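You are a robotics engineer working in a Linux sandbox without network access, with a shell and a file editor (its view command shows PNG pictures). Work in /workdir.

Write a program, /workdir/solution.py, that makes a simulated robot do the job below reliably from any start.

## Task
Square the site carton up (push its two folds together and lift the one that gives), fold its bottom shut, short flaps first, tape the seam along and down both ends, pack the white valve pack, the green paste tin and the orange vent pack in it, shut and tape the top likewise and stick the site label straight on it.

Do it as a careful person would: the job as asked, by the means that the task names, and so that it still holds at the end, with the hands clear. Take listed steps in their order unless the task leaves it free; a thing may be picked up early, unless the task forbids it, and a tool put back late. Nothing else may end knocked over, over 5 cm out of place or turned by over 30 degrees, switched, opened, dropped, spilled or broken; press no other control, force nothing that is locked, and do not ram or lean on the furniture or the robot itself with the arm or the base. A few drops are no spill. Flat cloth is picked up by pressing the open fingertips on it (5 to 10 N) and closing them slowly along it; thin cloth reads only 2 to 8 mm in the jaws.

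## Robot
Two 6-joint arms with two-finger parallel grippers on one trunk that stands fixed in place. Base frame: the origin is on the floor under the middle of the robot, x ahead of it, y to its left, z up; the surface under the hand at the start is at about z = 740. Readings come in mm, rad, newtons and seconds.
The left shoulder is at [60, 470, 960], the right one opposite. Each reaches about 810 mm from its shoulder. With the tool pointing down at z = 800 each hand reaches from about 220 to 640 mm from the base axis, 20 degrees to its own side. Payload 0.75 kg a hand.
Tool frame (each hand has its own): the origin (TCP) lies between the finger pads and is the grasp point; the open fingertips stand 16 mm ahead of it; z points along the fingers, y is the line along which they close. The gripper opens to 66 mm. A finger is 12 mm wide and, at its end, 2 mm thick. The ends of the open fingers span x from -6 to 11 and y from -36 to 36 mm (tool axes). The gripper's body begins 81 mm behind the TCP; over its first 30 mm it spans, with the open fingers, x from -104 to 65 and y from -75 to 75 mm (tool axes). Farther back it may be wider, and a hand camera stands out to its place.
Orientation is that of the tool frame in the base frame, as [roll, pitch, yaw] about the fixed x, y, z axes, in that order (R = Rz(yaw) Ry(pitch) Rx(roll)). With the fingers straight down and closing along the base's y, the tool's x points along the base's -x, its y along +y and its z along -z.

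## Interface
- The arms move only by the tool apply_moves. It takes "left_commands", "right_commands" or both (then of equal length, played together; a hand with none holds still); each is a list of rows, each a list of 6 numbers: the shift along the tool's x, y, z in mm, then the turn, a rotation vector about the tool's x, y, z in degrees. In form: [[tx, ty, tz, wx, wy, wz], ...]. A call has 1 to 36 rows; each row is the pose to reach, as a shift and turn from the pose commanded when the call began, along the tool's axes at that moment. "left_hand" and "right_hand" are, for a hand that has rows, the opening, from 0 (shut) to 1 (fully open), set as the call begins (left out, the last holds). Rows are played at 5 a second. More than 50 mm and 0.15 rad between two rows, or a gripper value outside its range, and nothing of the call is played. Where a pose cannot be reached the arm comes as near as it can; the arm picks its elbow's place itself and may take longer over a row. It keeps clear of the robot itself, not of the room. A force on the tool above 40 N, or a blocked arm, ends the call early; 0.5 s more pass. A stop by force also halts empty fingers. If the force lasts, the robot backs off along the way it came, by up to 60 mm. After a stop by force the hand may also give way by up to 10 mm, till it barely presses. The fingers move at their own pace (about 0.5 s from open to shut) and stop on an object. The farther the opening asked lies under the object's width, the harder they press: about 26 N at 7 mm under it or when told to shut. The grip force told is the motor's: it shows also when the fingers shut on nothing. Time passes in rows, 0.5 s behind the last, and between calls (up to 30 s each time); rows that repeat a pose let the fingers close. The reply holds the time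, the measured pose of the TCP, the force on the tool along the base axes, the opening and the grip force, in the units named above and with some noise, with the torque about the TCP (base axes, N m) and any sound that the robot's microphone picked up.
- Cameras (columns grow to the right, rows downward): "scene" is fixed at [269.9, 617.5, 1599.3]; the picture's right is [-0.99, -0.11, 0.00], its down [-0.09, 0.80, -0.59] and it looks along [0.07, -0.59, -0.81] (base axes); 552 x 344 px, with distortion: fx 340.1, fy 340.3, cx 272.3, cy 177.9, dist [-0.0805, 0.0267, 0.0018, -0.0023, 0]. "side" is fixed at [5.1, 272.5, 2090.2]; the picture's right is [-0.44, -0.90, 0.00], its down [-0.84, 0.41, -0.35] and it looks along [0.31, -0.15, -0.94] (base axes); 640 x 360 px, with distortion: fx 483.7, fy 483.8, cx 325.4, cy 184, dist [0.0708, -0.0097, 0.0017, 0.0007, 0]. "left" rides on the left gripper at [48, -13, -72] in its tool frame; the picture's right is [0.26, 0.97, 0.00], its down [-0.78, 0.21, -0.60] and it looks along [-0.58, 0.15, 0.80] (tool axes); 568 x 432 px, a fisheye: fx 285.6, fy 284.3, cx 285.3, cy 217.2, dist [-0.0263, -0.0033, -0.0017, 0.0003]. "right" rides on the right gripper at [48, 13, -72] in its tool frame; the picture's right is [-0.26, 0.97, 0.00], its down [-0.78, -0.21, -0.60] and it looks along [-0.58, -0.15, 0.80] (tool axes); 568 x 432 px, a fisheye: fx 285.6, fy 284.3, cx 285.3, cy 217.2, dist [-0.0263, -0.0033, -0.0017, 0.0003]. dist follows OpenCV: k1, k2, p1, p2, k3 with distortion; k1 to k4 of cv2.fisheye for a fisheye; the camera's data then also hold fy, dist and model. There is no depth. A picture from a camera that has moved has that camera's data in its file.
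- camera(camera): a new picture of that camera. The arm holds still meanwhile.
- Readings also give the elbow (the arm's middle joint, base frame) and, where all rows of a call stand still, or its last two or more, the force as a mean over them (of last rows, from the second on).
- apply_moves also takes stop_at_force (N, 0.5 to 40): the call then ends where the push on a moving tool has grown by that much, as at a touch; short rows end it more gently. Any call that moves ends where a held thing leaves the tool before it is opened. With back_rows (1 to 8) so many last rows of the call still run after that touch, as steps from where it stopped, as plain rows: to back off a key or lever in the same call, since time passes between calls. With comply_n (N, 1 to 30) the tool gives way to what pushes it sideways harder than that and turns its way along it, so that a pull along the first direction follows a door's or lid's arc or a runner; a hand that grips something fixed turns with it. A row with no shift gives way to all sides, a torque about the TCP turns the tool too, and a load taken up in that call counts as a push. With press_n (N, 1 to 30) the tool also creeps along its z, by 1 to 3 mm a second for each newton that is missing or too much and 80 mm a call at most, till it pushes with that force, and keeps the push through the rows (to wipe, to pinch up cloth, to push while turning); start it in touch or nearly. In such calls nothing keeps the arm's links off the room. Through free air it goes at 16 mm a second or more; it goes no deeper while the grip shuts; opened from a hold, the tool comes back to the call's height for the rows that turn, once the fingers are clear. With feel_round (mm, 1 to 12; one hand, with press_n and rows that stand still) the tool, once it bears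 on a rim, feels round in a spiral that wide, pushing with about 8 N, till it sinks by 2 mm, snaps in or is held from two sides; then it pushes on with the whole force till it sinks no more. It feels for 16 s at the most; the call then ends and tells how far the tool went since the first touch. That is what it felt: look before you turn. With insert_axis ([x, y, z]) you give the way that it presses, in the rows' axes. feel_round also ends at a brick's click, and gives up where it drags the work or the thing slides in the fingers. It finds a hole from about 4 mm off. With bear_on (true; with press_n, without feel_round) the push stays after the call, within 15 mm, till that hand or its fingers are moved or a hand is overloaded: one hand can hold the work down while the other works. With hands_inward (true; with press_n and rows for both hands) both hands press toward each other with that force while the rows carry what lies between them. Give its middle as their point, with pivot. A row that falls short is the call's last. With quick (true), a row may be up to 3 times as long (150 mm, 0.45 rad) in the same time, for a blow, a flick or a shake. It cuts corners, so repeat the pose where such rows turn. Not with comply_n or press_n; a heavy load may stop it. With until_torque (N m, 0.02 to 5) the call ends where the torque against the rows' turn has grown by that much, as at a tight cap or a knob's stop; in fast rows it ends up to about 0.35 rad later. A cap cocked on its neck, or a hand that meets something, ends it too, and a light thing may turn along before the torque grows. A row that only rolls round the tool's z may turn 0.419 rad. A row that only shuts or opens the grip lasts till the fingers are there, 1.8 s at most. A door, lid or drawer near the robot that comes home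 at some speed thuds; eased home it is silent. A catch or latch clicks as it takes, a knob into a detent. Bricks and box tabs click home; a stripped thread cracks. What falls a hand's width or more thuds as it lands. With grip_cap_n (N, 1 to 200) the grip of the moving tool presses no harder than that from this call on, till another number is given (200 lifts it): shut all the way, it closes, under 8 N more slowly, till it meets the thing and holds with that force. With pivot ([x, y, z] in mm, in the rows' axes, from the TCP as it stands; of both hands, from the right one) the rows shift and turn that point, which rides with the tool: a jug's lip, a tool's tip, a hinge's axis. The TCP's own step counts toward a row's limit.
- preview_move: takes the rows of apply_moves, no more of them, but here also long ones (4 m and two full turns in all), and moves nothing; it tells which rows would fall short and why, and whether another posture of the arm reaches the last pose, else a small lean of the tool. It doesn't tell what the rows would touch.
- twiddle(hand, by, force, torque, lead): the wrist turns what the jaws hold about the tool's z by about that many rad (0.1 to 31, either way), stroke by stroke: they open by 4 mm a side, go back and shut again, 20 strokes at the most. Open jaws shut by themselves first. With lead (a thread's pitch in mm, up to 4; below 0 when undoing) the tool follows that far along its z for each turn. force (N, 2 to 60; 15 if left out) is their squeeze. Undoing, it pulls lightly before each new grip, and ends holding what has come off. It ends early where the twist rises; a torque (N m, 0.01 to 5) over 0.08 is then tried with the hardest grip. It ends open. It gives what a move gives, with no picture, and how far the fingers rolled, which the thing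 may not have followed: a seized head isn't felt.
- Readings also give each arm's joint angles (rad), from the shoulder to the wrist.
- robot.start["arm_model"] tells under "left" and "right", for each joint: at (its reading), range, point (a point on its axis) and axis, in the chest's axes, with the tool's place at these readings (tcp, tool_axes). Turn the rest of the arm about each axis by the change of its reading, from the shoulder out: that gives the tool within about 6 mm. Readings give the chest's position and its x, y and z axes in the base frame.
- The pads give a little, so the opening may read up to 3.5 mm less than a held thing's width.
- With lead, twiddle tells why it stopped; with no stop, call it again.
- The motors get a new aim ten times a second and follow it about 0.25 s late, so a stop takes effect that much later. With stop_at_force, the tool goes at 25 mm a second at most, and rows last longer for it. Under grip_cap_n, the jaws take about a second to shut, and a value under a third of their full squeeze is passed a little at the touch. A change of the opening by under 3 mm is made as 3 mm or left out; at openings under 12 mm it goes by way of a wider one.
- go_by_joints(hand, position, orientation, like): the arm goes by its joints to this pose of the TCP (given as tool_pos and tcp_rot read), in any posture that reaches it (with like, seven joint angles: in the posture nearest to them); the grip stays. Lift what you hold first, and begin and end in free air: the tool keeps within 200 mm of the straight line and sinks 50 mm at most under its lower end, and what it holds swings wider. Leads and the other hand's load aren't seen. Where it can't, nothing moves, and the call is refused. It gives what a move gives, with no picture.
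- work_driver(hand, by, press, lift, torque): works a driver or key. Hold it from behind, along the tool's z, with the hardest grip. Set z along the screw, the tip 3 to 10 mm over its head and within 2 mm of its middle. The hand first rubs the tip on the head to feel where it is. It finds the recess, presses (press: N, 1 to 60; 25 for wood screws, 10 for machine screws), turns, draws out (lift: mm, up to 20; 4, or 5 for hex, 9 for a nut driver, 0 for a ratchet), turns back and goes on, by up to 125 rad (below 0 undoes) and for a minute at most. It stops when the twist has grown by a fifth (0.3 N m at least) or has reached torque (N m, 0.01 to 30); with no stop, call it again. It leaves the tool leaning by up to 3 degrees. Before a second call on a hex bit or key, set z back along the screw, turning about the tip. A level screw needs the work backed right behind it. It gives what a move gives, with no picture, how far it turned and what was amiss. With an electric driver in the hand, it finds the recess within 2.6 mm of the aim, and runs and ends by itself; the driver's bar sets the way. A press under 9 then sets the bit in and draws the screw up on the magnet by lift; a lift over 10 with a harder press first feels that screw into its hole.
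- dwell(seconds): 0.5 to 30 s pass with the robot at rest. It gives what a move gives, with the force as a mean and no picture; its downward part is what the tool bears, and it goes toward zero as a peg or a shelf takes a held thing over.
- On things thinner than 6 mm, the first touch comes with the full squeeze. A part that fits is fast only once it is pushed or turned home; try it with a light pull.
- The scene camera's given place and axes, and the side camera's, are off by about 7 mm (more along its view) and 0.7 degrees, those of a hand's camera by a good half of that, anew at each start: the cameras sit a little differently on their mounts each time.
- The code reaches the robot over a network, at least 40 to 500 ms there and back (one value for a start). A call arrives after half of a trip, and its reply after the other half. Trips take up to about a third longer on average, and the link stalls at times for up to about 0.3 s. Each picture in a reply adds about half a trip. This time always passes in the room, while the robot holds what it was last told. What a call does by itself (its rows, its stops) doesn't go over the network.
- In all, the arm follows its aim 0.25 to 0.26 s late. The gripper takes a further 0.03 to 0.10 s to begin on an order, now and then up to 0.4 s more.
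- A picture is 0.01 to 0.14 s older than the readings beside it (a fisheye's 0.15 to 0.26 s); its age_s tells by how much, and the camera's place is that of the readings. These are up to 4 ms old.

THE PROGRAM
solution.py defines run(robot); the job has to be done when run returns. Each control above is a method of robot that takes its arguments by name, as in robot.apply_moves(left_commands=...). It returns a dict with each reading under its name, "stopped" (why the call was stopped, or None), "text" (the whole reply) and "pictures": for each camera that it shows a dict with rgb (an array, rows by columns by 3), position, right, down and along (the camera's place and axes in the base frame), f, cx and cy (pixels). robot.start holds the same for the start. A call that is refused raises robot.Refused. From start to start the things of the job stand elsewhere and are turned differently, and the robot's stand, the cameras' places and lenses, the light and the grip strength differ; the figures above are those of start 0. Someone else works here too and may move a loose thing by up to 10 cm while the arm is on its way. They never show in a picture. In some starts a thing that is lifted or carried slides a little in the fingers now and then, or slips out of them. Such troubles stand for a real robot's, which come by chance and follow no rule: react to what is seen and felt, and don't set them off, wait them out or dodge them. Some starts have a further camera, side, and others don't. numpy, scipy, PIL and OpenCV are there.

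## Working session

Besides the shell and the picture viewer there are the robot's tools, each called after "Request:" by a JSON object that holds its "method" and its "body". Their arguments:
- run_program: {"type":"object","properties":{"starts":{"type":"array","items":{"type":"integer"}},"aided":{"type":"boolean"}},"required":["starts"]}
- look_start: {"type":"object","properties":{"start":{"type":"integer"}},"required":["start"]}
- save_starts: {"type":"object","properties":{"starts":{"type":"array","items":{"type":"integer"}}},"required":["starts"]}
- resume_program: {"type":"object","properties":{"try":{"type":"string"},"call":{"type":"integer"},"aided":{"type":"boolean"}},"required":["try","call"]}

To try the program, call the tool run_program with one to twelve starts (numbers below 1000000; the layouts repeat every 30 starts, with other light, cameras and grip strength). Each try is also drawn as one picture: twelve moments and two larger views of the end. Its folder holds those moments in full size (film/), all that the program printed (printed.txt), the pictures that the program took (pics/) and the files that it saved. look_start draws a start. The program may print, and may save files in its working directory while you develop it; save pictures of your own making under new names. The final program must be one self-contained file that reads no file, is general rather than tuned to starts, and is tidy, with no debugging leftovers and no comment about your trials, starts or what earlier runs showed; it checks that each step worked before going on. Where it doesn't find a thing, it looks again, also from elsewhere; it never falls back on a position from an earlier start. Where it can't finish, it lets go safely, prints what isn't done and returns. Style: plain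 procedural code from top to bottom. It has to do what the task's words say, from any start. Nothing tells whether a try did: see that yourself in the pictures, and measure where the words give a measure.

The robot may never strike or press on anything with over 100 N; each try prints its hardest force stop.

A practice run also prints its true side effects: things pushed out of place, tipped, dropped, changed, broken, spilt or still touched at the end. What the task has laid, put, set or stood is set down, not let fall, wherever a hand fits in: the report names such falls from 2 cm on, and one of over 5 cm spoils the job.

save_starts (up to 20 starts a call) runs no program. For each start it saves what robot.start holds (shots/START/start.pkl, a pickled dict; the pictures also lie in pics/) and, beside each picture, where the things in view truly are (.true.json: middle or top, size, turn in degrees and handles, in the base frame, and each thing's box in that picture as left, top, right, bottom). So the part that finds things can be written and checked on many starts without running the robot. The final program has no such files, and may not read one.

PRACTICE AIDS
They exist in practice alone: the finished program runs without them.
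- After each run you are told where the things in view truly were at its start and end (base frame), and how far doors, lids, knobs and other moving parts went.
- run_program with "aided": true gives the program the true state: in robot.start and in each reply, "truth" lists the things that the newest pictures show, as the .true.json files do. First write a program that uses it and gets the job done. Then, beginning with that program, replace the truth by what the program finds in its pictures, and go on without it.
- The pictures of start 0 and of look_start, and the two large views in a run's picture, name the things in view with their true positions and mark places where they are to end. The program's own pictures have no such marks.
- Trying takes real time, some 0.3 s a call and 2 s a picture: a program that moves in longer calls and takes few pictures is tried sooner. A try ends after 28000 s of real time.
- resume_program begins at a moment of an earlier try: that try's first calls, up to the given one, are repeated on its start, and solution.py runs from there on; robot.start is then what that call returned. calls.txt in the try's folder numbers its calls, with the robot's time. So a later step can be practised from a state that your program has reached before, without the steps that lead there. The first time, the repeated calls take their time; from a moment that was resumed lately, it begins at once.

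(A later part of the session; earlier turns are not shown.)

Request:
{"method": "run_program", "body": {"starts": [170,171,168,161,167,160,142,143,144,145,146,148]}}

```text
start 170: the program ran to its end; ended at 2210 s after 984 calls; force stops 0; side effects: none; picture: runs/118_start170/film.png
truly, at the start (base frame, mm): site carton middle [484.0, -257.0, 742.0], turned -97.0 degrees; white valve pack middle [382.0, -42.0, 759.0], turned 40.0 degrees; site carton inside top [439.0, -252.0, 818.0], turned -97.0 degrees; green paste tin middle [369.0, 67.0, 758.0], turned -107.0 degrees; orange vent pack middle [554.0, 189.0, 756.0], turned 105.0 degrees; site label middle [522.0, 50.0, 815.0], turned -97.0 degrees; label feeder middle [548.0, 47.0, 777.0], turned -97.0 degrees; site carton left bottom flap middle [404.0, -212.0, 748.0], turned to 0.0 degrees (shut 90.0, open 0.0); site carton back bottom flap middle [378.0, -395.0, 751.0], turned to 0.0 degrees (shut 90.0, open 0.0); site carton front bottom flap middle [396.0, -246.0, 742.0], turned to 0.0 degrees (shut 90.0, open 0.0); site carton back wall middle [466.0, -406.0, 751.0], turned to 178.0 degrees (shut 90.0, open 0.0); site carton left wall middle [488.0, -222.0, 748.0], turned to 2.0 degrees (shut 90.0, open 0.0); site carton right bottom flap middle [378.0, -431.0, 744.0], turned to -0.0 degrees (shut 90.0, open 0.0); site carton right wall middle [462.0, -441.0, 744.0], turned to 2.0 degrees (shut 90.0, open 0.0); site carton back top flap middle [554.0, -416.0, 751.0], turned to 0.0 degrees (shut 90.0, open 0.0); site carton left top flap middle [572.0, -232.0, 748.0], turned to 0.0 degrees (shut 90.0, open 0.0)
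truly, at the end (base frame, mm): site carton middle [475.0, -100.0, 792.0], turned -41.0 degrees; white valve pack middle [388.0, -101.0, 766.0], turned 55.0 degrees; site carton inside top [425.0, -158.0, 748.0], turned -41.0 degrees; green paste tin middle [498.0, -175.0, 765.0], turned 169.0 degrees; orange vent pack middle [442.0, -137.0, 759.0], turned 51.0 degrees; site label middle [446.0, -131.0, 845.0], turned -131.0 degrees; blue tape gun middle [492.0, -647.0, 769.0], turned 1.0 degrees; site carton back top flap middle [400.0, -188.0, 843.0], turned to 90.1 degrees (shut 90.0, open 0.0); site carton right top flap middle [480.0, -207.0, 839.0], turned to 90.0 degrees (shut 90.0, open 0.0); site carton back wall middle [375.0, -217.0, 792.0], turned to 90.4 degrees (shut 90.0, open 0.0)
truly, parts that move: site carton left bottom flap turns from 90 (shut) to 0 (open) degrees: 0 at the start, 0 to 135.1 on the way, 89.7 at the end; site carton back bottom flap turns from 90 (shut) to 0 (open) degrees: 0 at the start, -0.6 to 90.3 on the way, 90 at the end; site carton front bottom flap turns from 90 (shut) to 0 (open) degrees: 0 at the start, -6.2 to 90.3 on the way, 90 at the end; site carton back wall turns from 90 (shut) to 0 (open) degrees: 178 at the start, 45 to 178 on the way, 90.4 at the end; site carton left wall turns from 90 (shut) to 0 (open) degrees: 2 at the start, 2 to 135 on the way, 89.6 at the end; site carton right bottom flap turns from 90 (shut) to 0 (open) degrees: -0 at the start, -0 to 134 on the way, 89.7 at the end; site carton right wall turns from 90 (shut) to 0 (open) degrees: 2 at the start, 2 to 135 on the way, 89.6 at the end; site carton back top flap turns from 90 (shut) to 0 (open) degrees: 0 at the start, -1.3 to 90.3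 on the way, 90.1 at the end
Tape: 227 mm along the seam, and down the ends 50 mm and 50 mm
Tape: 227 mm along the seam, and down the ends 50 mm and 50 mm
Label: -0.2 degrees askew
The carton is packed, taped and labelled.

start 171: the program ran to its end; ended at 2072 s after 913 calls; force stops 0; side effects: none; picture: runs/118_start171/film.png
truly, at the start (base frame, mm): white valve pack middle [362.0, 57.0, 759.0], turned -162.0 degrees; site carton inside top [526.0, -214.0, 818.0], turned -90.0 degrees; green paste tin middle [527.0, 189.0, 758.0], turned 128.0 degrees; orange vent pack middle [380.0, -46.0, 756.0], turned -35.0 degrees; site label middle [482.0, 15.0, 815.0], turned -89.0 degrees; label feeder middle [508.0, 16.0, 777.0], turned -89.0 degrees; site carton left bottom flap middle [485.0, -179.0, 748.0], turned to 0.0 degrees (shut 90.0, open 0.0); site carton front bottom flap middle [481.0, -214.0, 742.0], turned to 0.0 degrees (shut 90.0, open 0.0); site carton back bottom flap middle [482.0, -364.0, 751.0], turned to 0.0 degrees (shut 90.0, open 0.0); site carton right bottom flap middle [486.0, -399.0, 744.0], turned to -0.0 degrees (shut 90.0, open 0.0); site carton left wall middle [570.0, -178.0, 748.0], turned to 2.0 degrees (shut 90.0, open 0.0); site carton back wall middle [571.0, -363.0, 751.0], turned to 178.0 degrees (shut 90.0, open 0.0); site carton right wall middle [571.0, -399.0, 744.0], turned to 2.0 degrees (shut 90.0, open 0.0); site carton left top flap middle [655.0, -178.0, 748.0], turned to 0.0 degrees (shut 90.0, open 0.0)
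truly, at the end (base frame, mm): site carton middle [483.0, -126.0, 792.0], turned -37.0 degrees; white valve pack middle [395.0, -140.0, 766.0], turned -126.0 degrees; site carton inside top [437.0, -187.0, 748.0], turned -37.0 degrees; green paste tin middle [511.0, -201.0, 765.0], turned 50.0 degrees; orange vent pack middle [450.0, -168.0, 759.0], turned 53.0 degrees; site label middle [455.0, -159.0, 845.0], turned -127.0 degrees; blue tape gun middle [547.0, -642.0, 769.0], turned 18.0 degrees; site carton back top flap middle [412.0, -217.0, 843.0], turned to 90.1 degrees (shut 90.0, open 0.0); site carton back wall middle [389.0, -247.0, 792.0], turned to 89.5 degrees (shut 90.0, open 0.0); site carton right top flap middle [495.0, -231.0, 839.0], turned to 89.9 degrees (shut 90.0, open 0.0); site carton right wall middle [525.0, -254.0, 792.0], turned to 90.5 degrees (shut 90.0, open 0.0)
truly, parts that move: site carton left bottom flap turns from 90 (shut) to 0 (open) degrees: 0 at the start, -0.8 to 138.7 on the way, 89.7 at the end; site carton front bottom flap turns from 90 (shut) to 0 (open) degrees: 0 at the start, -5.3 to 90.3 on the way, 90 at the end; site carton back bottom flap turns from 90 (shut) to 0 (open) degrees: 0 at the start, -0.1 to 90.3 on the way, 90 at the end; site carton right bottom flap turns from 90 (shut) to 0 (open) degrees: -0 at the start, -0 to 138.8 on the way, 89.7 at the end; site carton left wall turns from 90 (shut) to 0 (open) degrees: 2 at the start, 2 to 135 on the way, 90.5 at the end; site carton back wall turns from 90 (shut) to 0 (open) degrees: 178 at the start, 45 to 178 on the way, 89.5 at the end; site carton right wall turns from 90 (shut) to 0 (open) degrees: 2 at the start, 2 to 135 on the way, 90.5 at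 the end; site carton left top flap turns from 90 (shut) to 0 (open) degrees: 0 at the start, 0 to 126.3 on the way, 89.9 at the end
Tape: 227 mm along the seam, and down the ends 50 mm and 50 mm
Tape: 227 mm along the seam, and down the ends 50 mm and 50 mm
Label: 0.2 degrees askew
The carton is packed, taped and labelled.

start 168: the program ran to its end; ended at 1866 s after 851 calls; force stops 0; side effects: none; picture: runs/118_start168/film.png
truly, at the start (base frame, mm): site carton middle [463.0, -66.0, 742.0], turned -84.0 degrees; white valve pack middle [387.0, 284.0, 759.0], turned 30.0 degrees; site carton inside top [418.0, -71.0, 818.0], turned -84.0 degrees; green paste tin middle [644.0, 158.0, 758.0], turned 81.0 degrees; orange vent pack middle [287.0, 13.0, 756.0], turned 73.0 degrees; site label middle [484.0, 141.0, 815.0], turned -95.0 degrees; label feeder middle [510.0, 139.0, 777.0], turned -95.0 degrees; site carton left bottom flap middle [375.0, -40.0, 748.0], turned to 0.0 degrees (shut 90.0, open 0.0); site carton front bottom flap middle [374.0, -75.0, 742.0], turned to 0.0 degrees (shut 90.0, open 0.0); site carton left wall middle [459.0, -31.0, 748.0], turned to 2.0 degrees (shut 90.0, open 0.0); site carton back bottom flap middle [389.0, -224.0, 751.0], turned to 0.0 degrees (shut 90.0, open 0.0); site carton back wall middle [477.0, -216.0, 751.0], turned to 178.0 degrees (shut 90.0, open 0.0); site carton right bottom flap middle [396.0, -259.0, 744.0], turned to -0.0 degrees (shut 90.0, open 0.0); site carton left top flap middle [544.0, -23.0, 748.0], turned to 0.0 degrees (shut 90.0, open 0.0); site carton front top flap middle [551.0, -58.0, 742.0], turned to 0.0 degrees (shut 90.0, open 0.0); site carton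 right wall middle [481.0, -251.0, 744.0], turned to 2.0 degrees (shut 90.0, open 0.0)
truly, at the end (base frame, mm): site carton middle [472.0, -101.0, 792.0], turned -43.0 degrees; white valve pack middle [378.0, -107.0, 766.0], turned 50.0 degrees; site carton inside top [420.0, -157.0, 748.0], turned -43.0 degrees; green paste tin middle [487.0, -177.0, 765.0], turned 140.0 degrees; orange vent pack middle [435.0, -139.0, 759.0], turned 47.0 degrees; site label middle [442.0, -130.0, 845.0], turned -133.0 degrees; blue tape gun middle [443.0, -435.0, 769.0], turned 16.0 degrees; site carton right top flap middle [473.0, -206.0, 839.0], turned to 90.0 degrees (shut 90.0, open 0.0); site carton back top flap middle [392.0, -184.0, 843.0], turned to 90.1 degrees (shut 90.0, open 0.0); site carton back wall middle [366.0, -212.0, 792.0], turned to 89.2 degrees (shut 90.0, open 0.0)
truly, parts that move: site carton left bottom flap turns from 90 (shut) to 0 (open) degrees: 0 at the start, 0 to 139.8 on the way, 89.7 at the end; site carton front bottom flap turns from 90 (shut) to 0 (open) degrees: 0 at the start, -5.3 to 90.3 on the way, 90 at the end; site carton left wall turns from 90 (shut) to 0 (open) degrees: 2 at the start, 2 to 135 on the way, 90.8 at the end; site carton back bottom flap turns from 90 (shut) to 0 (open) degrees: 0 at the start, -0.9 to 90.3 on the way, 90 at the end; site carton back wall turns from 90 (shut) to 0 (open) degrees: 178 at the start, 45 to 178 on the way, 89.2 at the end; site carton right bottom flap turns from 90 (shut) to 0 (open) degrees: -0 at the start, -0 to 138.2 on the way, 89.7 at the end; site carton left top flap turns from 90 (shut) to 0 (open) degrees: 0 at the start, 0 to 126.4 on the way, 90 at the end; site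 carton front top flap turns from 90 (shut) to 0 (open) degrees: 0 at the start, -0.1 to 90.3 on the way, 90.3 at the end
Tape: 227 mm along the seam, and down the ends 50 mm and 50 mm
Tape: 227 mm along the seam, and down the ends 50 mm and 50 mm
Label: 0.1 degrees askew
The carton is packed, taped and labelled.

start 161: the program ran to its end; ended at 1711 s after 842 calls; force stops 0; side effects: none; picture: runs/118_start161/film.png
truly, at the start (base frame, mm): site carton middle [305.0, -123.0, 742.0], turned -92.0 degrees; white valve pack middle [342.0, 182.0, 759.0], turned -178.0 degrees; site carton inside top [261.0, -121.0, 818.0], turned -92.0 degrees; green paste tin middle [393.0, 345.0, 758.0], turned -134.0 degrees; orange vent pack middle [323.0, 102.0, 756.0], turned 90.0 degrees; site label middle [495.0, 132.0, 815.0], turned -72.0 degrees; label feeder middle [519.0, 140.0, 777.0], turned -72.0 degrees; site carton left wall middle [307.0, -88.0, 748.0], turned to 2.0 degrees (shut 90.0, open 0.0); site carton left top flap middle [392.0, -91.0, 748.0], turned to 0.0 degrees (shut 90.0, open 0.0); site carton front top flap middle [394.0, -127.0, 742.0], turned to 0.0 degrees (shut 90.0, open 0.0); site carton left bottom flap middle [222.0, -85.0, 748.0], turned to 0.0 degrees (shut 90.0, open 0.0); site carton front bottom flap middle [217.0, -119.0, 742.0], turned to 0.0 degrees (shut 90.0, open 0.0); site carton back wall middle [299.0, -273.0, 751.0], turned to 178.0 degrees (shut 90.0, open 0.0); site carton back top flap middle [388.0, -276.0, 751.0], turned to 0.0 degrees (shut 90.0, open 0.0); site carton back bottom flap middle [210.0, -269.0, 751.0], turned to 0.0 degrees (shut 90.0, open 0.0); carton leaflet middle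 [695.0, -310.0, 873.0], turned -93.0 degrees
truly, at the end (base frame, mm): site carton middle [464.0, -101.0, 792.0], turned -44.0 degrees; white valve pack middle [376.0, -100.0, 766.0], turned -132.0 degrees; green paste tin middle [479.0, -182.0, 765.0], turned -165.0 degrees; orange vent pack middle [428.0, -137.0, 759.0], turned -133.0 degrees; site label middle [431.0, -134.0, 845.0], turned -133.0 degrees; blue tape gun middle [406.0, -495.0, 769.0], turned 35.0 degrees; site carton right top flap middle [464.0, -207.0, 839.0], turned to 90.0 degrees (shut 90.0, open 0.0); site carton back top flap middle [383.0, -184.0, 843.0], turned to 90.1 degrees (shut 90.0, open 0.0); site carton back wall middle [357.0, -211.0, 792.0], turned to 89.5 degrees (shut 90.0, open 0.0); site carton right wall middle [492.0, -233.0, 792.0], turned to 90.5 degrees (shut 90.0, open 0.0)
truly, parts that move: site carton left wall turns from 90 (shut) to 0 (open) degrees: 2 at the start, 2 to 135 on the way, 90.5 at the end; site carton left top flap turns from 90 (shut) to 0 (open) degrees: 0 at the start, 0 to 127 on the way, 90 at the end; site carton front top flap turns from 90 (shut) to 0 (open) degrees: 0 at the start, -0.2 to 90.3 on the way, 90.3 at the end; site carton left bottom flap turns from 90 (shut) to 0 (open) degrees: 0 at the start, 0 to 134 on the way, 89.7 at the end; site carton front bottom flap turns from 90 (shut) to 0 (open) degrees: 0 at the start, -4.2 to 90.3 on the way, 90 at the end; site carton back wall turns from 90 (shut) to 0 (open) degrees: 178 at the start, 45 to 178 on the way, 89.5 at the end; site carton back top flap turns from 90 (shut) to 0 (open) degrees: 0 at the start, -2.4 to 90.3 on the way, 90.1 at the end; site carton back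 bottom flap turns from 90 (shut) to 0 (open) degrees: 0 at the start, -0.2 to 90.3 on the way, 90 at the end
Tape: 227 mm along the seam, and down the ends 50 mm and 50 mm
Tape: 227 mm along the seam, and down the ends 50 mm and 50 mm
Label: 0.2 degrees askew
The carton is packed, taped and labelled.

start 167: the program ran to its end; ended at 2076 s after 928 calls; force stops 0; side effects: none; picture: runs/118_start167/film.png
truly, at the start (base frame, mm): site carton middle [465.0, -125.0, 742.0], turned -90.0 degrees; white valve pack middle [378.0, 62.0, 759.0], turned 140.0 degrees; site carton inside top [420.0, -125.0, 818.0], turned -90.0 degrees; green paste tin middle [420.0, 254.0, 758.0], turned -157.0 degrees; orange vent pack middle [485.0, 51.0, 756.0], turned 91.0 degrees; site label middle [580.0, 100.0, 815.0], turned -90.0 degrees; site carton back bottom flap middle [376.0, -275.0, 751.0], turned to 0.0 degrees (shut 90.0, open 0.0); site carton front bottom flap middle [376.0, -125.0, 742.0], turned to 0.0 degrees (shut 90.0, open 0.0); site carton left bottom flap middle [380.0, -90.0, 748.0], turned to 0.0 degrees (shut 90.0, open 0.0); site carton back wall middle [465.0, -275.0, 751.0], turned to 178.0 degrees (shut 90.0, open 0.0); site carton left wall middle [465.0, -90.0, 748.0], turned to 2.0 degrees (shut 90.0, open 0.0); site carton back top flap middle [554.0, -275.0, 751.0], turned to 0.0 degrees (shut 90.0, open 0.0); site carton front top flap middle [554.0, -125.0, 742.0], turned to 0.0 degrees (shut 90.0, open 0.0); site carton left top flap middle [550.0, -90.0, 748.0], turned to 0.0 degrees (shut 90.0, open 0.0); label feeder middle [606.0, 100.0, 777.0], turned -90.0 degrees; blue tape gun middle [469.0, -531.0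, 769.0], turned 10.0 degrees
truly, at the end (base frame, mm): site carton middle [472.0, -104.0, 792.0], turned -43.0 degrees; white valve pack middle [379.0, -107.0, 766.0], turned 48.0 degrees; site carton inside top [419.0, -160.0, 748.0], turned -43.0 degrees; green paste tin middle [493.0, -178.0, 765.0], turned -173.0 degrees; orange vent pack middle [432.0, -144.0, 759.0], turned 47.0 degrees; site label middle [437.0, -131.0, 845.0], turned -133.0 degrees; blue tape gun middle [472.0, -531.0, 769.0], turned 9.0 degrees; site carton right top flap middle [472.0, -209.0, 839.0], turned to 90.0 degrees (shut 90.0, open 0.0); site carton back top flap middle [390.0, -186.0, 843.0], turned to 90.1 degrees (shut 90.0, open 0.0); site carton back wall middle [364.0, -214.0, 792.0], turned to 88.9 degrees (shut 90.0, open 0.0)
truly, parts that move: site carton back bottom flap turns from 90 (shut) to 0 (open) degrees: 0 at the start, -0.6 to 90.3 on the way, 90 at the end; site carton front bottom flap turns from 90 (shut) to 0 (open) degrees: 0 at the start, -5.2 to 90.3 on the way, 90 at the end; site carton left bottom flap turns from 90 (shut) to 0 (open) degrees: 0 at the start, 0 to 138.2 on the way, 89.7 at the end; site carton back wall turns from 90 (shut) to 0 (open) degrees: 178 at the start, 46.8 to 178 on the way, 88.9 at the end; site carton left wall turns from 90 (shut) to 0 (open) degrees: 2 at the start, 2 to 133.2 on the way, 91.1 at the end; site carton back top flap turns from 90 (shut) to 0 (open) degrees: 0 at the start, -1.2 to 90.3 on the way, 90.1 at the end; site carton front top flap turns from 90 (shut) to 0 (open) degrees: 0 at the start, -0.4 to 90.3 on the way, 90.3 at the end; site carton left top flap turns from 90 (shut) to 0 (open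) degrees: 0 at the start, 0 to 128.2 on the way, 90 at the end
Tape: 227 mm along the seam, and down the ends 50 mm and 50 mm
Mishap: the vent pack was not caught squarely
Tape: 227 mm along the seam, and down the ends 50 mm and 50 mm
Label: 0.5 degrees askew
The carton is packed, taped and labelled.

start 160: the program ran to its end; ended at 1870 s after 954 calls; force stops 0; side effects: none; picture: runs/118_start160/film.png
truly, at the start (base frame, mm): site carton middle [465.0, -25.0, 742.0], turned -90.0 degrees; white valve pack middle [434.0, 189.0, 759.0], turned 125.0 degrees; site carton inside top [420.0, -25.0, 818.0], turned -90.0 degrees; green paste tin middle [552.0, 355.0, 758.0], turned 177.0 degrees; orange vent pack middle [342.0, 299.0, 756.0], turned 30.0 degrees; site label middle [580.0, 200.0, 815.0], turned -90.0 degrees; site carton back bottom flap middle [376.0, -175.0, 751.0], turned to 0.0 degrees (shut 90.0, open 0.0); site carton front bottom flap middle [376.0, -25.0, 742.0], turned to 0.0 degrees (shut 90.0, open 0.0); site carton left bottom flap middle [380.0, 10.0, 748.0], turned to 0.0 degrees (shut 90.0, open 0.0); site carton right bottom flap middle [380.0, -210.0, 744.0], turned to -0.0 degrees (shut 90.0, open 0.0); site carton back wall middle [465.0, -175.0, 751.0], turned to 178.0 degrees (shut 90.0, open 0.0); site carton left wall middle [465.0, 10.0, 748.0], turned to 2.0 degrees (shut 90.0, open 0.0); label feeder middle [606.0, 200.0, 777.0], turned -90.0 degrees; site carton right wall middle [465.0, -210.0, 744.0], turned to 2.0 degrees (shut 90.0, open 0.0); site carton back top flap middle [554.0, -175.0, 751.0], turned to 0.0 degrees (shut 90.0, open 0.0); site carton front top flap middle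 [554.0, -25.0, 742.0], turned to 0.0 degrees (shut 90.0, open 0.0)
truly, at the end (base frame, mm): site carton middle [469.0, -93.0, 792.0], turned -42.0 degrees; white valve pack middle [380.0, -101.0, 766.0], turned 49.0 degrees; green paste tin middle [494.0, -173.0, 765.0], turned 150.0 degrees; orange vent pack middle [435.0, -133.0, 759.0], turned 49.0 degrees; site label middle [438.0, -126.0, 845.0], turned -130.0 degrees; blue tape gun middle [473.0, -429.0, 769.0], turned 10.0 degrees; site carton back top flap middle [391.0, -179.0, 843.0], turned to 90.1 degrees (shut 90.0, open 0.0); site carton right top flap middle [473.0, -199.0, 839.0], turned to 90.0 degrees (shut 90.0, open 0.0); site carton back wall middle [366.0, -207.0, 792.0], turned to 89.7 degrees (shut 90.0, open 0.0)
truly, parts that move: site carton back bottom flap turns from 90 (shut) to 0 (open) degrees: 0 at the start, 0 to 90.3 on the way, 90 at the end; site carton front bottom flap turns from 90 (shut) to 0 (open) degrees: 0 at the start, -4 to 90.3 on the way, 90 at the end; site carton left bottom flap turns from 90 (shut) to 0 (open) degrees: 0 at the start, 0 to 134.6 on the way, 89.7 at the end; site carton right bottom flap turns from 90 (shut) to 0 (open) degrees: -0 at the start, -0 to 137.9 on the way, 89.7 at the end; site carton back wall turns from 90 (shut) to 0 (open) degrees: 178 at the start, 45 to 178 on the way, 89.7 at the end; site carton left wall turns from 90 (shut) to 0 (open) degrees: 2 at the start, 2 to 135 on the way, 90.3 at the end; site carton right wall turns from 90 (shut) to 0 (open) degrees: 2 at the start, 2 to 135 on the way, 90.3 at the end; site carton back top flap turns from 90 (shut) to 0 (open) degrees: 0 at the start, -1.7 to 90.3 on the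 way, 90.1 at the end
Mishap: stopped in row 5 (left hand): the held thing left the tool; the commanded pose is now the measured one
Tape: 227 mm along the seam, and down the ends 50 mm and 50 mm
Mishap: stopped in row 13 (right hand): the held thing left the tool; the commanded pose is now the measured one
Tape: 227 mm along the seam, and down the ends 50 mm and 50 mm
Label: 1.3 degrees askew
The carton is packed, taped and labelled.

start 142: the program ran to its end; ended at 2024 s after 911 calls; force stops 0; side effects: none; picture: runs/118_start142/film.png
truly, at the start (base frame, mm): site carton middle [465.0, -11.0, 742.0], turned -86.0 degrees; white valve pack middle [388.0, 268.0, 759.0], turned -6.0 degrees; site carton inside top [421.0, -14.0, 818.0], turned -86.0 degrees; green paste tin middle [329.0, 186.0, 758.0], turned 117.0 degrees; orange vent pack middle [463.0, 163.0, 756.0], turned 26.0 degrees; site label middle [613.0, 232.0, 815.0], turned -64.0 degrees; site carton left bottom flap middle [378.0, 18.0, 748.0], turned to 0.0 degrees (shut 90.0, open 0.0); site carton front bottom flap middle [377.0, -17.0, 742.0], turned to 0.0 degrees (shut 90.0, open 0.0); site carton back bottom flap middle [387.0, -166.0, 751.0], turned to 0.0 degrees (shut 90.0, open 0.0); site carton left wall middle [463.0, 24.0, 748.0], turned to 2.0 degrees (shut 90.0, open 0.0); site carton back wall middle [475.0, -161.0, 751.0], turned to 178.0 degrees (shut 90.0, open 0.0); site carton left top flap middle [548.0, 30.0, 748.0], turned to 0.0 degrees (shut 90.0, open 0.0); label feeder middle [637.0, 244.0, 777.0], turned -64.0 degrees; site carton front top flap middle [554.0, -5.0, 742.0], turned to 0.0 degrees (shut 90.0, open 0.0); site carton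 back top flap middle [564.0, -155.0, 751.0], turned to 0.0 degrees (shut 90.0, open 0.0)
truly, at the end (base frame, mm): site carton middle [475.0, -102.0, 792.0], turned -43.0 degrees; white valve pack middle [385.0, -100.0, 766.0], turned 49.0 degrees; site carton inside top [423.0, -158.0, 748.0], turned -43.0 degrees; green paste tin middle [488.0, -177.0, 765.0], turned 108.0 degrees; orange vent pack middle [435.0, -138.0, 759.0], turned 48.0 degrees; site label middle [440.0, -133.0, 845.0], turned -133.0 degrees; blue tape gun middle [507.0, -387.0, 769.0], turned 26.0 degrees; site carton back top flap middle [393.0, -183.0, 843.0], turned to 90.2 degrees (shut 90.0, open 0.0); site carton right top flap middle [476.0, -206.0, 839.0], turned to 90.0 degrees (shut 90.0, open 0.0); site carton back wall middle [367.0, -211.0, 792.0], turned to 88.3 degrees (shut 90.0, open 0.0)
truly, parts that move: site carton left bottom flap turns from 90 (shut) to 0 (open) degrees: 0 at the start, 0 to 135.5 on the way, 89.7 at the end; site carton front bottom flap turns from 90 (shut) to 0 (open) degrees: 0 at the start, -6 to 90.3 on the way, 90 at the end; site carton back bottom flap turns from 90 (shut) to 0 (open) degrees: 0 at the start, -0.5 to 90.3 on the way, 90 at the end; site carton left wall turns from 90 (shut) to 0 (open) degrees: 2 at the start, 2 to 131.3 on the way, 91.7 at the end; site carton back wall turns from 90 (shut) to 0 (open) degrees: 178 at the start, 48.7 to 178 on the way, 88.3 at the end; site carton left top flap turns from 90 (shut) to 0 (open) degrees: 0 at the start, 0 to 127.4 on the way, 90 at the end; site carton front top flap turns from 90 (shut) to 0 (open) degrees: 0 at the start, -0.8 to 90.3 on the way, 90.3 at the end; site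 carton back top flap turns from 90 (shut) to 0 (open) degrees: 0 at the start, -0.8 to 90.3 on the way, 90.2 at the end
Tape: 227 mm along the seam, and down the ends 50 mm and 50 mm
Tape: 227 mm along the seam, and down the ends 50 mm and 50 mm
Label: 0.0 degrees askew
The carton is packed, taped and labelled.

start 143: the program ran to its end; ended at 1948 s after 966 calls; force stops 0; side effects: none; picture: runs/118_start143/film.png
truly, at the start (base frame, mm): site carton middle [456.0, -153.0, 742.0], turned -92.0 degrees; white valve pack middle [561.0, 268.0, 759.0], turned 19.0 degrees; site carton inside top [412.0, -151.0, 818.0], turned -92.0 degrees; green paste tin middle [420.0, 130.0, 758.0], turned -18.0 degrees; orange vent pack middle [533.0, 134.0, 756.0], turned 98.0 degrees; site label middle [634.0, 102.0, 815.0], turned -100.0 degrees; site carton front bottom flap middle [368.0, -150.0, 742.0], turned to 0.0 degrees (shut 90.0, open 0.0); site carton left bottom flap middle [373.0, -115.0, 748.0], turned to 0.0 degrees (shut 90.0, open 0.0); site carton back bottom flap middle [363.0, -300.0, 751.0], turned to 0.0 degrees (shut 90.0, open 0.0); site carton left wall middle [458.0, -118.0, 748.0], turned to 2.0 degrees (shut 90.0, open 0.0); site carton back wall middle [452.0, -303.0, 751.0], turned to 178.0 degrees (shut 90.0, open 0.0); site carton right bottom flap middle [366.0, -335.0, 744.0], turned to -0.0 degrees (shut 90.0, open 0.0); site carton right wall middle [450.0, -338.0, 744.0], turned to 2.0 degrees (shut 90.0, open 0.0); site carton left top flap middle [542.0, -120.0, 748.0], turned to 0.0 degrees (shut 90.0, open 0.0); site carton front top flap middle [545.0, -156.0, 742.0], turned to 0.0 degrees (shut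 90.0, open 0.0); site carton back top flap middle [540.0, -305.0, 751.0], turned to 0.0 degrees (shut 90.0, open 0.0)
truly, at the end (base frame, mm): site carton middle [519.0, -81.0, 792.0], turned -32.0 degrees; white valve pack middle [431.0, -102.0, 766.0], turned 56.0 degrees; site carton inside top [478.0, -146.0, 748.0], turned -32.0 degrees; green paste tin middle [555.0, -156.0, 765.0], turned -21.0 degrees; orange vent pack middle [492.0, -124.0, 759.0], turned 58.0 degrees; site label middle [494.0, -117.0, 845.0], turned -123.0 degrees; blue tape gun middle [556.0, -535.0, 769.0], turned -19.0 degrees; site carton back top flap middle [456.0, -178.0, 843.0], turned to 90.2 degrees (shut 90.0, open 0.0); site carton back wall middle [435.0, -210.0, 792.0], turned to 89.3 degrees (shut 90.0, open 0.0)
truly, parts that move: site carton front bottom flap turns from 90 (shut) to 0 (open) degrees: 0 at the start, -7.6 to 90.3 on the way, 90 at the end; site carton left bottom flap turns from 90 (shut) to 0 (open) degrees: 0 at the start, 0 to 136.1 on the way, 89.7 at the end; site carton back bottom flap turns from 90 (shut) to 0 (open) degrees: 0 at the start, -1.9 to 90.3 on the way, 90 at the end; site carton left wall turns from 90 (shut) to 0 (open) degrees: 2 at the start, 2 to 134.3 on the way, 90.7 at the end; site carton back wall turns from 90 (shut) to 0 (open) degrees: 178 at the start, 45.7 to 178 on the way, 89.3 at the end; site carton right bottom flap turns from 90 (shut) to 0 (open) degrees: -0 at the start, -0 to 136.3 on the way, 89.7 at the end; site carton right wall turns from 90 (shut) to 0 (open) degrees: 2 at the start, 2 to 134.3 on the way, 90.7 at the end; site carton left top flap turns from 90 (shut) to 0 (open) degrees: 0 at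 the start, 0 to 123.8 on the way, 90 at the end
Tape: 227 mm along the seam, and down the ends 50 mm and 50 mm
Mishap: stopped in row 5 (right hand): the held thing left the tool; the commanded pose is now the measured one
Mishap: stopped in row 34 (right hand): the held thing left the tool; the commanded pose is now the measured one
Tape: 227 mm along the seam, and down the ends 50 mm and 50 mm
Label: -0.2 degrees askew
The carton is packed, taped and labelled.

start 144: the program ran to its end; ended at 1827 s after 889 calls; force stops 0; side effects: none; picture: runs/118_start144/film.png
truly, at the start (base frame, mm): site carton middle [411.0, -75.0, 742.0], turned -96.0 degrees; white valve pack middle [345.0, 132.0, 759.0], turned 132.0 degrees; site carton inside top [367.0, -70.0, 818.0], turned -96.0 degrees; green paste tin middle [542.0, 369.0, 758.0], turned 95.0 degrees; orange vent pack middle [465.0, 160.0, 756.0], turned -108.0 degrees; site label middle [619.0, 101.0, 815.0], turned -71.0 degrees; site carton left bottom flap middle [330.0, -31.0, 748.0], turned to 0.0 degrees (shut 90.0, open 0.0); site carton front bottom flap middle [323.0, -66.0, 742.0], turned to 0.0 degrees (shut 90.0, open 0.0); site carton left wall middle [415.0, -40.0, 748.0], turned to 2.0 degrees (shut 90.0, open 0.0); site carton back bottom flap middle [308.0, -215.0, 751.0], turned to 0.0 degrees (shut 90.0, open 0.0); site carton left top flap middle [499.0, -48.0, 748.0], turned to 0.0 degrees (shut 90.0, open 0.0); site carton back wall middle [397.0, -224.0, 751.0], turned to 178.0 degrees (shut 90.0, open 0.0); site carton front top flap middle [500.0, -83.0, 742.0], turned to 0.0 degrees (shut 90.0, open 0.0); site carton right wall middle [393.0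, -259.0, 744.0], turned to 2.0 degrees (shut 90.0, open 0.0); site carton back top flap middle [485.0, -232.0, 751.0], turned to 0.0 degrees (shut 90.0, open 0.0); label feeder middle [644.0, 110.0, 777.0], turned -71.0 degrees
truly, at the end (base frame, mm): site carton middle [469.0, -99.0, 792.0], turned -43.0 degrees; white valve pack middle [376.0, -100.0, 766.0], turned -127.0 degrees; green paste tin middle [486.0, -175.0, 765.0], turned 85.0 degrees; orange vent pack middle [432.0, -134.0, 759.0], turned -131.0 degrees; site label middle [437.0, -130.0, 845.0], turned -132.0 degrees; blue tape gun middle [532.0, -463.0, 769.0], turned 19.0 degrees; site carton right top flap middle [471.0, -204.0, 839.0], turned to 90.0 degrees (shut 90.0, open 0.0); site carton back top flap middle [389.0, -182.0, 843.0], turned to 90.1 degrees (shut 90.0, open 0.0); site carton back wall middle [363.0, -210.0, 792.0], turned to 88.8 degrees (shut 90.0, open 0.0)
truly, parts that move: site carton left bottom flap turns from 90 (shut) to 0 (open) degrees: 0 at the start, 0 to 131 on the way, 89.7 at the end; site carton front bottom flap turns from 90 (shut) to 0 (open) degrees: 0 at the start, -5.1 to 90.3 on the way, 90 at the end; site carton left wall turns from 90 (shut) to 0 (open) degrees: 2 at the start, 2 to 135 on the way, 91.2 at the end; site carton back bottom flap turns from 90 (shut) to 0 (open) degrees: 0 at the start, 0 to 90.3 on the way, 90 at the end; site carton left top flap turns from 90 (shut) to 0 (open) degrees: 0 at the start, 0 to 125.7 on the way, 90 at the end; site carton back wall turns from 90 (shut) to 0 (open) degrees: 178 at the start, 45 to 178 on the way, 88.8 at the end; site carton front top flap turns from 90 (shut) to 0 (open) degrees: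 0 at the start, -0.7 to 90.3 on the way, 90.3 at the end; site carton right wall turns from 90 (shut) to 0 (open) degrees: 2 at the start, 2 to 135 on the way, 91.2 at the end
Tape: 227 mm along the seam, and down the ends 50 mm and 50 mm
Tape: 227 mm along the seam, and down the ends 50 mm and 50 mm
Label: 0.4 degrees askew
The carton is packed, taped and labelled.

start 145: the program ran to its end; ended at 1786 s after 839 calls; force stops 0; side effects: none; picture: runs/118_start145/film.png
truly, at the start (base frame, mm): site carton middle [465.0, -125.0, 742.0], turned -90.0 degrees; white valve pack middle [349.0, 205.0, 759.0], turned -178.0 degrees; site carton inside top [420.0, -125.0, 818.0], turned -90.0 degrees; green paste tin middle [459.0, 198.0, 758.0], turned -135.0 degrees; orange vent pack middle [460.0, 80.0, 756.0], turned -95.0 degrees; site label middle [580.0, 100.0, 815.0], turned -90.0 degrees; site carton left bottom flap middle [380.0, -90.0, 748.0], turned to 0.0 degrees (shut 90.0, open 0.0); site carton front bottom flap middle [376.0, -125.0, 742.0], turned to 0.0 degrees (shut 90.0, open 0.0); site carton back bottom flap middle [376.0, -275.0, 751.0], turned to 0.0 degrees (shut 90.0, open 0.0); site carton left wall middle [465.0, -90.0, 748.0], turned to 2.0 degrees (shut 90.0, open 0.0); site carton back wall middle [465.0, -275.0, 751.0], turned to 178.0 degrees (shut 90.0, open 0.0); site carton left top flap middle [550.0, -90.0, 748.0], turned to 0.0 degrees (shut 90.0, open 0.0); site carton front top flap middle [554.0, -125.0, 742.0], turned to 0.0 degrees (shut 90.0, open 0.0); site carton back top flap middle [554.0, -275.0, 751.0], turned to 0.0 degrees (shut 90.0, open 0.0); label feeder middle [606.0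, 100.0, 777.0], turned -90.0 degrees
truly, at the end (base frame, mm): site carton middle [472.0, -96.0, 792.0], turned -41.0 degrees; white valve pack middle [380.0, -106.0, 766.0], turned -128.0 degrees; site carton inside top [422.0, -155.0, 748.0], turned -41.0 degrees; green paste tin middle [490.0, -176.0, 765.0], turned -159.0 degrees; orange vent pack middle [437.0, -138.0, 759.0], turned -130.0 degrees; site label middle [442.0, -128.0, 845.0], turned -129.0 degrees; blue tape gun middle [469.0, -531.0, 769.0], turned 10.0 degrees; site carton back top flap middle [396.0, -183.0, 843.0], turned to 90.2 degrees (shut 90.0, open 0.0); site carton right top flap middle [478.0, -202.0, 839.0], turned to 90.0 degrees (shut 90.0, open 0.0); site carton back wall middle [371.0, -212.0, 792.0], turned to 89.7 degrees (shut 90.0, open 0.0)
truly, parts that move: site carton left bottom flap turns from 90 (shut) to 0 (open) degrees: 0 at the start, 0 to 137.7 on the way, 89.7 at the end; site carton front bottom flap turns from 90 (shut) to 0 (open) degrees: 0 at the start, -6.1 to 90.3 on the way, 90 at the end; site carton back bottom flap turns from 90 (shut) to 0 (open) degrees: 0 at the start, -0.1 to 90.3 on the way, 90 at the end; site carton left wall turns from 90 (shut) to 0 (open) degrees: 2 at the start, 2 to 135 on the way, 90.3 at the end; site carton back wall turns from 90 (shut) to 0 (open) degrees: 178 at the start, 45 to 178 on the way, 89.7 at the end; site carton left top flap turns from 90 (shut) to 0 (open) degrees: 0 at the start, 0 to 125.6 on the way, 89.9 at the end; site carton front top flap turns from 90 (shut) to 0 (open) degrees: 0 at the start, -0.2 to 90.3 on the way, 90.3 at the end; site carton back top flap turns from 90 (shut) to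 0 (open) degrees: 0 at the start, -1.9 to 90.3 on the way, 90.2 at the end
Tape: 227 mm along the seam, and down the ends 50 mm and 50 mm
Tape: 227 mm along the seam, and down the ends 50 mm and 50 mm
Label: 1.7 degrees askew
The carton is packed, taped and labelled.

start 146: the program ran to its end; ended at 2059 s after 874 calls; force stops 1, the hardest at 40 N; side effects: none; picture: runs/118_start146/film.png
truly, at the start (base frame, mm): site carton middle [370.0, -166.0, 742.0], turned -89.0 degrees; white valve pack middle [347.0, 200.0, 759.0], turned 116.0 degrees; site carton inside top [326.0, -166.0, 818.0], turned -89.0 degrees; green paste tin middle [478.0, 164.0, 758.0], turned 113.0 degrees; orange vent pack middle [313.0, 22.0, 756.0], turned -16.0 degrees; site label middle [554.0, 30.0, 815.0], turned -95.0 degrees; site carton left bottom flap middle [285.0, -132.0, 748.0], turned to 0.0 degrees (shut 90.0, open 0.0); site carton left wall middle [370.0, -130.0, 748.0], turned to 2.0 degrees (shut 90.0, open 0.0); site carton front bottom flap middle [281.0, -167.0, 742.0], turned to 0.0 degrees (shut 90.0, open 0.0); label feeder middle [580.0, 27.0, 777.0], turned -95.0 degrees; site carton left top flap middle [454.0, -129.0, 748.0], turned to 0.0 degrees (shut 90.0, open 0.0); site carton back bottom flap middle [284.0, -317.0, 751.0], turned to 0.0 degrees (shut 90.0, open 0.0); site carton front top flap middle [459.0, -164.0, 742.0], turned to 0.0 degrees (shut 90.0, open 0.0); site carton back wall middle [373.0, -315.0, 751.0], turned to 178.0 degrees (shut 90.0, open 0.0); site carton right bottom flap middle [289.0, -352.0, 744.0], turned to -0.0 degrees (shut 90.0, open 0.0); site carton right wall middle [374.0,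 -351.0, 744.0], turned to 2.0 degrees (shut 90.0, open 0.0)
truly, at the end (base frame, mm): site carton middle [471.0, -101.0, 792.0], turned -43.0 degrees; white valve pack middle [381.0, -102.0, 766.0], turned 48.0 degrees; site carton inside top [419.0, -157.0, 748.0], turned -43.0 degrees; green paste tin middle [488.0, -178.0, 765.0], turned 99.0 degrees; orange vent pack middle [437.0, -137.0, 759.0], turned -133.0 degrees; site label middle [441.0, -132.0, 845.0], turned -132.0 degrees; blue tape gun middle [452.0, -515.0, 769.0], turned 8.0 degrees; site carton back top flap middle [392.0, -185.0, 843.0], turned to 90.2 degrees (shut 90.0, open 0.0); site carton right top flap middle [472.0, -208.0, 839.0], turned to 89.9 degrees (shut 90.0, open 0.0); site carton back wall middle [366.0, -213.0, 792.0], turned to 90.1 degrees (shut 90.0, open 0.0)
truly, parts that move: site carton left bottom flap turns from 90 (shut) to 0 (open) degrees: 0 at the start, 0 to 140 on the way, 89.7 at the end; site carton left wall turns from 90 (shut) to 0 (open) degrees: 2 at the start, 2 to 135 on the way, 89.9 at the end; site carton front bottom flap turns from 90 (shut) to 0 (open) degrees: 0 at the start, -7.5 to 90.3 on the way, 90 at the end; site carton left top flap turns from 90 (shut) to 0 (open) degrees: 0 at the start, 0 to 126.6 on the way, 89.9 at the end; site carton back bottom flap turns from 90 (shut) to 0 (open) degrees: 0 at the start, -0.7 to 90.3 on the way, 90 at the end; site carton front top flap turns from 90 (shut) to 0 (open) degrees: 0 at the start, -0.7 to 90.3 on the way, 90.2 at the end; site carton back wall turns from 90 (shut) to 0 (open) degrees: 178 at the start, 45 to 178 on the way, 90.1 at the end; site carton right bottom flap turns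 from 90 (shut) to 0 (open) degrees: -0 at the start, -0 to 136.7 on the way, 89.7 at the end
Mishap: stopped in row 5 (left hand): the force on the tool passed its limit at 40 N (the readings are from after the stop); the commanded pose is now the measured one
Tape: 227 mm along the seam, and down the ends 50 mm and 50 mm
Tape: 227 mm along the seam, and down the ends 50 mm and 50 mm
Label: 0.6 degrees askew
The carton is packed, taped and labelled.

start 148: the program ran to its end; ended at 1729 s after 860 calls; force stops 0; side effects: none; picture: runs/118_start148/film.png
truly, at the start (base frame, mm): site carton middle [478.0, -103.0, 742.0], turned -79.0 degrees; white valve pack middle [352.0, 208.0, 759.0], turned 106.0 degrees; site carton inside top [434.0, -112.0, 818.0], turned -79.0 degrees; green paste tin middle [370.0, 311.0, 758.0], turned 174.0 degrees; orange vent pack middle [330.0, 81.0, 756.0], turned -89.0 degrees; site label middle [550.0, 162.0, 815.0], turned -90.0 degrees; site carton left bottom flap middle [388.0, -85.0, 748.0], turned to 0.0 degrees (shut 90.0, open 0.0); site carton front bottom flap middle [391.0, -120.0, 742.0], turned to 0.0 degrees (shut 90.0, open 0.0); label feeder middle [576.0, 162.0, 777.0], turned -90.0 degrees; site carton left wall middle [472.0, -69.0, 748.0], turned to 2.0 degrees (shut 90.0, open 0.0); site carton back bottom flap middle [420.0, -267.0, 751.0], turned to 0.0 degrees (shut 90.0, open 0.0); site carton back wall middle [507.0, -250.0, 751.0], turned to 178.0 degrees (shut 90.0, open 0.0); site carton left top flap middle [555.0, -53.0, 748.0], turned to 0.0 degrees (shut 90.0, open 0.0); site carton front top flap middle [565.0, -86.0, 742.0], turned to 0.0 degrees (shut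 90.0, open 0.0); site carton back top flap middle [594.0, -233.0, 751.0], turned to 0.0 degrees (shut 90.0, open 0.0)
truly, at the end (base frame, mm): site carton middle [463.0, -98.0, 792.0], turned -41.0 degrees; white valve pack middle [375.0, -104.0, 766.0], turned 51.0 degrees; site carton inside top [413.0, -156.0, 748.0], turned -41.0 degrees; green paste tin middle [482.0, -176.0, 765.0], turned 148.0 degrees; orange vent pack middle [428.0, -139.0, 759.0], turned -130.0 degrees; site label middle [435.0, -131.0, 845.0], turned -130.0 degrees; blue tape gun middle [519.0, -499.0, 769.0], turned 33.0 degrees; site carton back top flap middle [387.0, -185.0, 843.0], turned to 90.1 degrees (shut 90.0, open 0.0); site carton right top flap middle [469.0, -204.0, 839.0], turned to 90.0 degrees (shut 90.0, open 0.0); site carton back wall middle [362.0, -214.0, 792.0], turned to 89.6 degrees (shut 90.0, open 0.0)
truly, parts that move: site carton left bottom flap turns from 90 (shut) to 0 (open) degrees: 0 at the start, 0 to 138.8 on the way, 89.7 at the end; site carton front bottom flap turns from 90 (shut) to 0 (open) degrees: 0 at the start, -7.1 to 90.3 on the way, 90 at the end; site carton left wall turns from 90 (shut) to 0 (open) degrees: 2 at the start, 2 to 135 on the way, 90.4 at the end; site carton back bottom flap turns from 90 (shut) to 0 (open) degrees: 0 at the start, 0 to 90.3 on the way, 90 at the end; site carton back wall turns from 90 (shut) to 0 (open) degrees: 178 at the start, 45 to 178 on the way, 89.6 at the end; site carton left top flap turns from 90 (shut) to 0 (open) degrees: 0 at the start, 0 to 129 on the way, 90 at the end; site carton front top flap turns from 90 (shut) to 0 (open) degrees: 0 at the start, -1.6 to 90.3 on the way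, 90.3 at the end; site carton back top flap turns from 90 (shut) to 0 (open) degrees: 0 at the start, -2.1 to 90.3 on the way, 90.1 at the end
Tape: 227 mm along the seam, and down the ends 50 mm and 50 mm
Tape: 227 mm along the seam, and down the ends 50 mm and 50 mm
Label: 0.2 degrees askew
The carton is packed, taped and labelled.
```

```bash
cd /workdir; cat tools/lastviews.py; python3 tools/lastviews.py runs/118_start*; ls runs/118_start146 runs/118_start146/film; grep -n -i "stop" runs/118_start146/calls.txt | cut -c1-300 | head
```

```text
import sys,glob
from PIL import Image
dirs=sys.argv[1:]
W=Image.new('RGB',(4*380,289*len(dirs)))
for i,d in enumerate(dirs):
    fs=sorted(glob.glob(f'/workdir/runs/{d}/pics/*.png'),key=lambda f:int(f.split('/')[-1].split('_')[0]))
    k=max(j for j,f in enumerate(fs) if 'left' in f)
    pick=[fs[k],fs[min(k+1,len(fs)-1)],fs[k-6],fs[k-5]]
    print(d,[p.split('/')[-1] for p in pick])
    for j,f in enumerate(pick): W.paste(Image.open(f).resize((380,289)),(j*380,i*289))
W.save('/workdir/view/last.png')
runs/118_start146:
calls.txt
film
film.png
pics
printed.txt
solution.py

runs/118_start146/film:
00_0s.png
01_53s.png
02_102s.png
03_185s.png
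04_285s.png
05_450s.png
06_731s.png
07_909s.png
08_1121s.png
09_1379s.png
10_1701s.png
11_2059s.pngTraceback (most recent call last):
  File "/workdir/tools/lastviews.py", line 7, in <module>
    k=max(j for j,f in enumerate(fs) if 'left' in f)
ValueError: max() iterable argument is empty
```

```bash
cd /workdir && cat tools/calls.py; head -5 runs/118_start146/calls.txt | cut -c1-300
```

```text
import glob,os,sys
d='/workdir/runs/'+sys.argv[1]; a,b=map(int,sys.argv[2:4])
pics=sorted((os.path.basename(p)[:-4] for p in glob.glob(d+'/pics/*.png') if not os.path.basename(p).startswith('000')),key=lambda n:int(n.split('_')[0]))
k=0
for l in (l.split() for l in open(d+'/calls.txt')):
    s=f'{l[0]} {l[1]} {l[3][:2]}'
    if l[-1]=='camera': s+=' '+pics[k]; k+=1
    if a<=int(l[0])<=b: print(s,end=' | ')
1 3.8 s apply_moves
2 8.9 s apply_moves
3 10.3 s dwell
4 10.7 s camera
5 15.6 s apply_moves
```

```bash
cd /workdir && cat > tools/endsheet.py <<'E'
import sys,glob
from PIL import Image, ImageDraw
dirs=sorted(glob.glob(f'/workdir/runs/{sys.argv[1]}_start*'))
W=Image.new('RGB',(4*400,304*((len(dirs)+3)//4)))
for i,d in enumerate(dirs):
    fs=sorted(glob.glob(f'{d}/pics/*.png'),key=lambda f:int(f.split('/')[-1].split('_')[0]))
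    k=max(j for j,f in enumerate(fs) if 'left' in f)
    im=Image.open(fs[k]).resize((400,304)); ImageDraw.Draw(im).text((4,4),d.split('/')[-1],fill=(255,255,0))
    W.paste(im,(i%4*400,i//4*304))
W.save('/workdir/view/last.png')
E
python3 tools/endsheet.py 118; python3 tools/calls.py 118_start146 44 260
```

```text
44 98.5 ca 059_right | 45 102.4 ap | 46 120.0 ap | 47 121.4 dw | 48 121.8 ca 065_left | 49 124.7 ap | 50 126.1 dw | 51 126.5 ca 068_right | 52 131.0 ap | 53 132.4 dw | 54 132.8 ca 072_left | 55 137.0 ap | 56 139.9 ap | 57 141.3 dw | 58 141.7 ca 077_right | 59 146.2 ap | 60 151.0 ap | 61 152.4 dw | 62 152.8 ca 082_left | 63 155.7 ap | 64 159.4 ap | 65 161.7 ap | 66 166.0 ap | 67 167.9 ap | 68 169.8 ap | 69 171.6 ap | 70 173.9 ap | 71 175.2 ap | 72 177.3 ap | 73 178.7 dw | 74 179.1 ca 097_right | 75 185.4 ap | 76 186.8 dw | 77 187.2 ca 101_right | 78 190.3 ap | 79 191.4 ap | 80 192.6 ap | 81 193.7 ap | 82 195.8 ap | 83 197.2 dw | 84 197.6 ca 109_right | 85 201.1 ap | 86 204.5 ap | 87 205.9 dw | 88 206.3 ca 113_right | 89 209.8 ap | 90 211.7 ap | 91 214.3 ap | 92 216.6 ap | 93 218.0 ap | 94 221.1 ap | 95 225.6 ap | 96 227.0 dw | 97 227.4 ca 124_right | 98 230.2 ap | 99 232.1 ap | 100 233.8 ap | 101 237.1 ap | 102 239.0 ap | 103 240.8 ap | 104 242.9 ap | 105 245.6 ap | 106 247.0 dw | 107 247.4 ca 136_left | 108 250.6 ap | 109 252.0 dw | 110 252.4 ca 139_right | 111 256.2 ap | 112 259.1 ap | 113 260.5 dw | 114 260.9 ca 144_right | 115 263.9 ap | 116 266.0 ap | 117 267.9 ap | 118 270.2 ap | 119 272.7 ap | 120 274.4 ap | 121 276.8 ap | 122 278.9 ap | 123 280.8 ap | 124 282.7 ap | 125 285.5 ap | 126 287.9 dw | 127 289.6 ap | 128 293.8 ap | 129 295.5 ap | 130 299.6 ap | 131 304.7 ap | 132 306.4 ap | 133 309.0 ap | 134 310.5 ap | 135 315.6 ap | 136 317.0 dw | 137 317.4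 ca 170_left | 138 319.9 ap | 139 321.3 dw | 140 321.7 ca 174_right | 141 330.4 ap | 142 331.8 dw | 143 332.2 ca 177_left | 144 333.9 ap | 145 335.3 dw | 146 335.7 ca 180_right | 147 340.4 ap | 148 341.8 dw | 149 342.2 ca 184_right | 150 344.9 ap | 151 346.9 ap | 152 348.6 ap | 153 351.1 ap | 154 352.8 ap | 155 354.6 ap | 156 356.7 ap | 157 359.4 ap | 158 360.9 dw | 159 361.2 ca 195_left | 160 364.4 ap | 161 365.8 dw | 162 366.2 ca 198_right | 163 370.1 ap | 164 373.0 ap | 165 374.4 dw | 166 374.8 ca 202_right | 167 377.8 ap | 168 379.9 ap | 169 381.9 ap | 170 384.0 ap | 171 386.5 ap | 172 388.2 ap | 173 390.5 ap | 174 392.4 ap | 175 394.4 ap | 176 396.3 ap | 177 398.2 ap | 178 401.8 ap | 179 405.7 ap | 180 410.0 ap | 181 412.7 ap | 182 416.3 ap | 183 418.2 ap | 184 419.6 dw | 185 420.0 ca 223_left | 186 423.2 ap | 187 425.7 ap | 188 427.1 dw | 189 427.5 ca 228_right | 190 432.7 ap | 191 436.6 ap | 192 439.4 ap | 193 441.3 ap | 194 443.6 ap | 195 449.5 ap | 196 451.2 ap | 197 454.4 ap | 198 457.0 ap | 199 458.1 ap | 200 464.3 ap | 201 466.2 ap | 202 471.2 ap | 203 472.6 dw | 204 473.0 ca 244_left | 205 474.6 dw | 206 475.0 ca 247_right | 207 478.8 ap | 208 482.9 ap | 209 485.8 ap | 210 490.4 ap | 211 491.8 dw | 212 492.2 ca 253_left | 213 495.2 ap | 214 497.4 ap | 215 498.9 dw | 216 499.3 ca 257_right | 217 505.4 ap | 218 508.2 ap | 219 510.9 ap | 220 514.9 ap | 221 516.8 ap | 222 521.9 ap | 223 526.8 ap | 224 530.0 ap | 225 532.1 ap | 226 535.4 ap | 227 539.6 ap | 228 541.0 dw | 229 541.4 ca 272_left | 230 545.5 ap | 231 547.6 ap | 232 549.0 dw | 233 549.5 ca 276_right | 234 554.9 ap | 235 557.5 ap | 236 559.8 ap | 237 561.7 ap | 238 567.4 ap | 239 569.7 ap | 240 573.1 ap | 241 576.1 ap | 242 579.8 ap | 243 582.2 ap | 244 584.7 ap | 245 587.6 ap | 246 592.0 ap | 247 593.4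 dw | 248 593.8 ca 293_left | 249 596.5 ap | 250 598.6 ap | 251 600.0 dw | 252 600.5 ca 297_right | 253 604.0 ap | 254 606.4 ap | 255 608.3 ap | 256 613.8 ap | 257 616.1 ap | 258 618.6 ap | 259 621.6 ap | 260 624.5 ap | 
```

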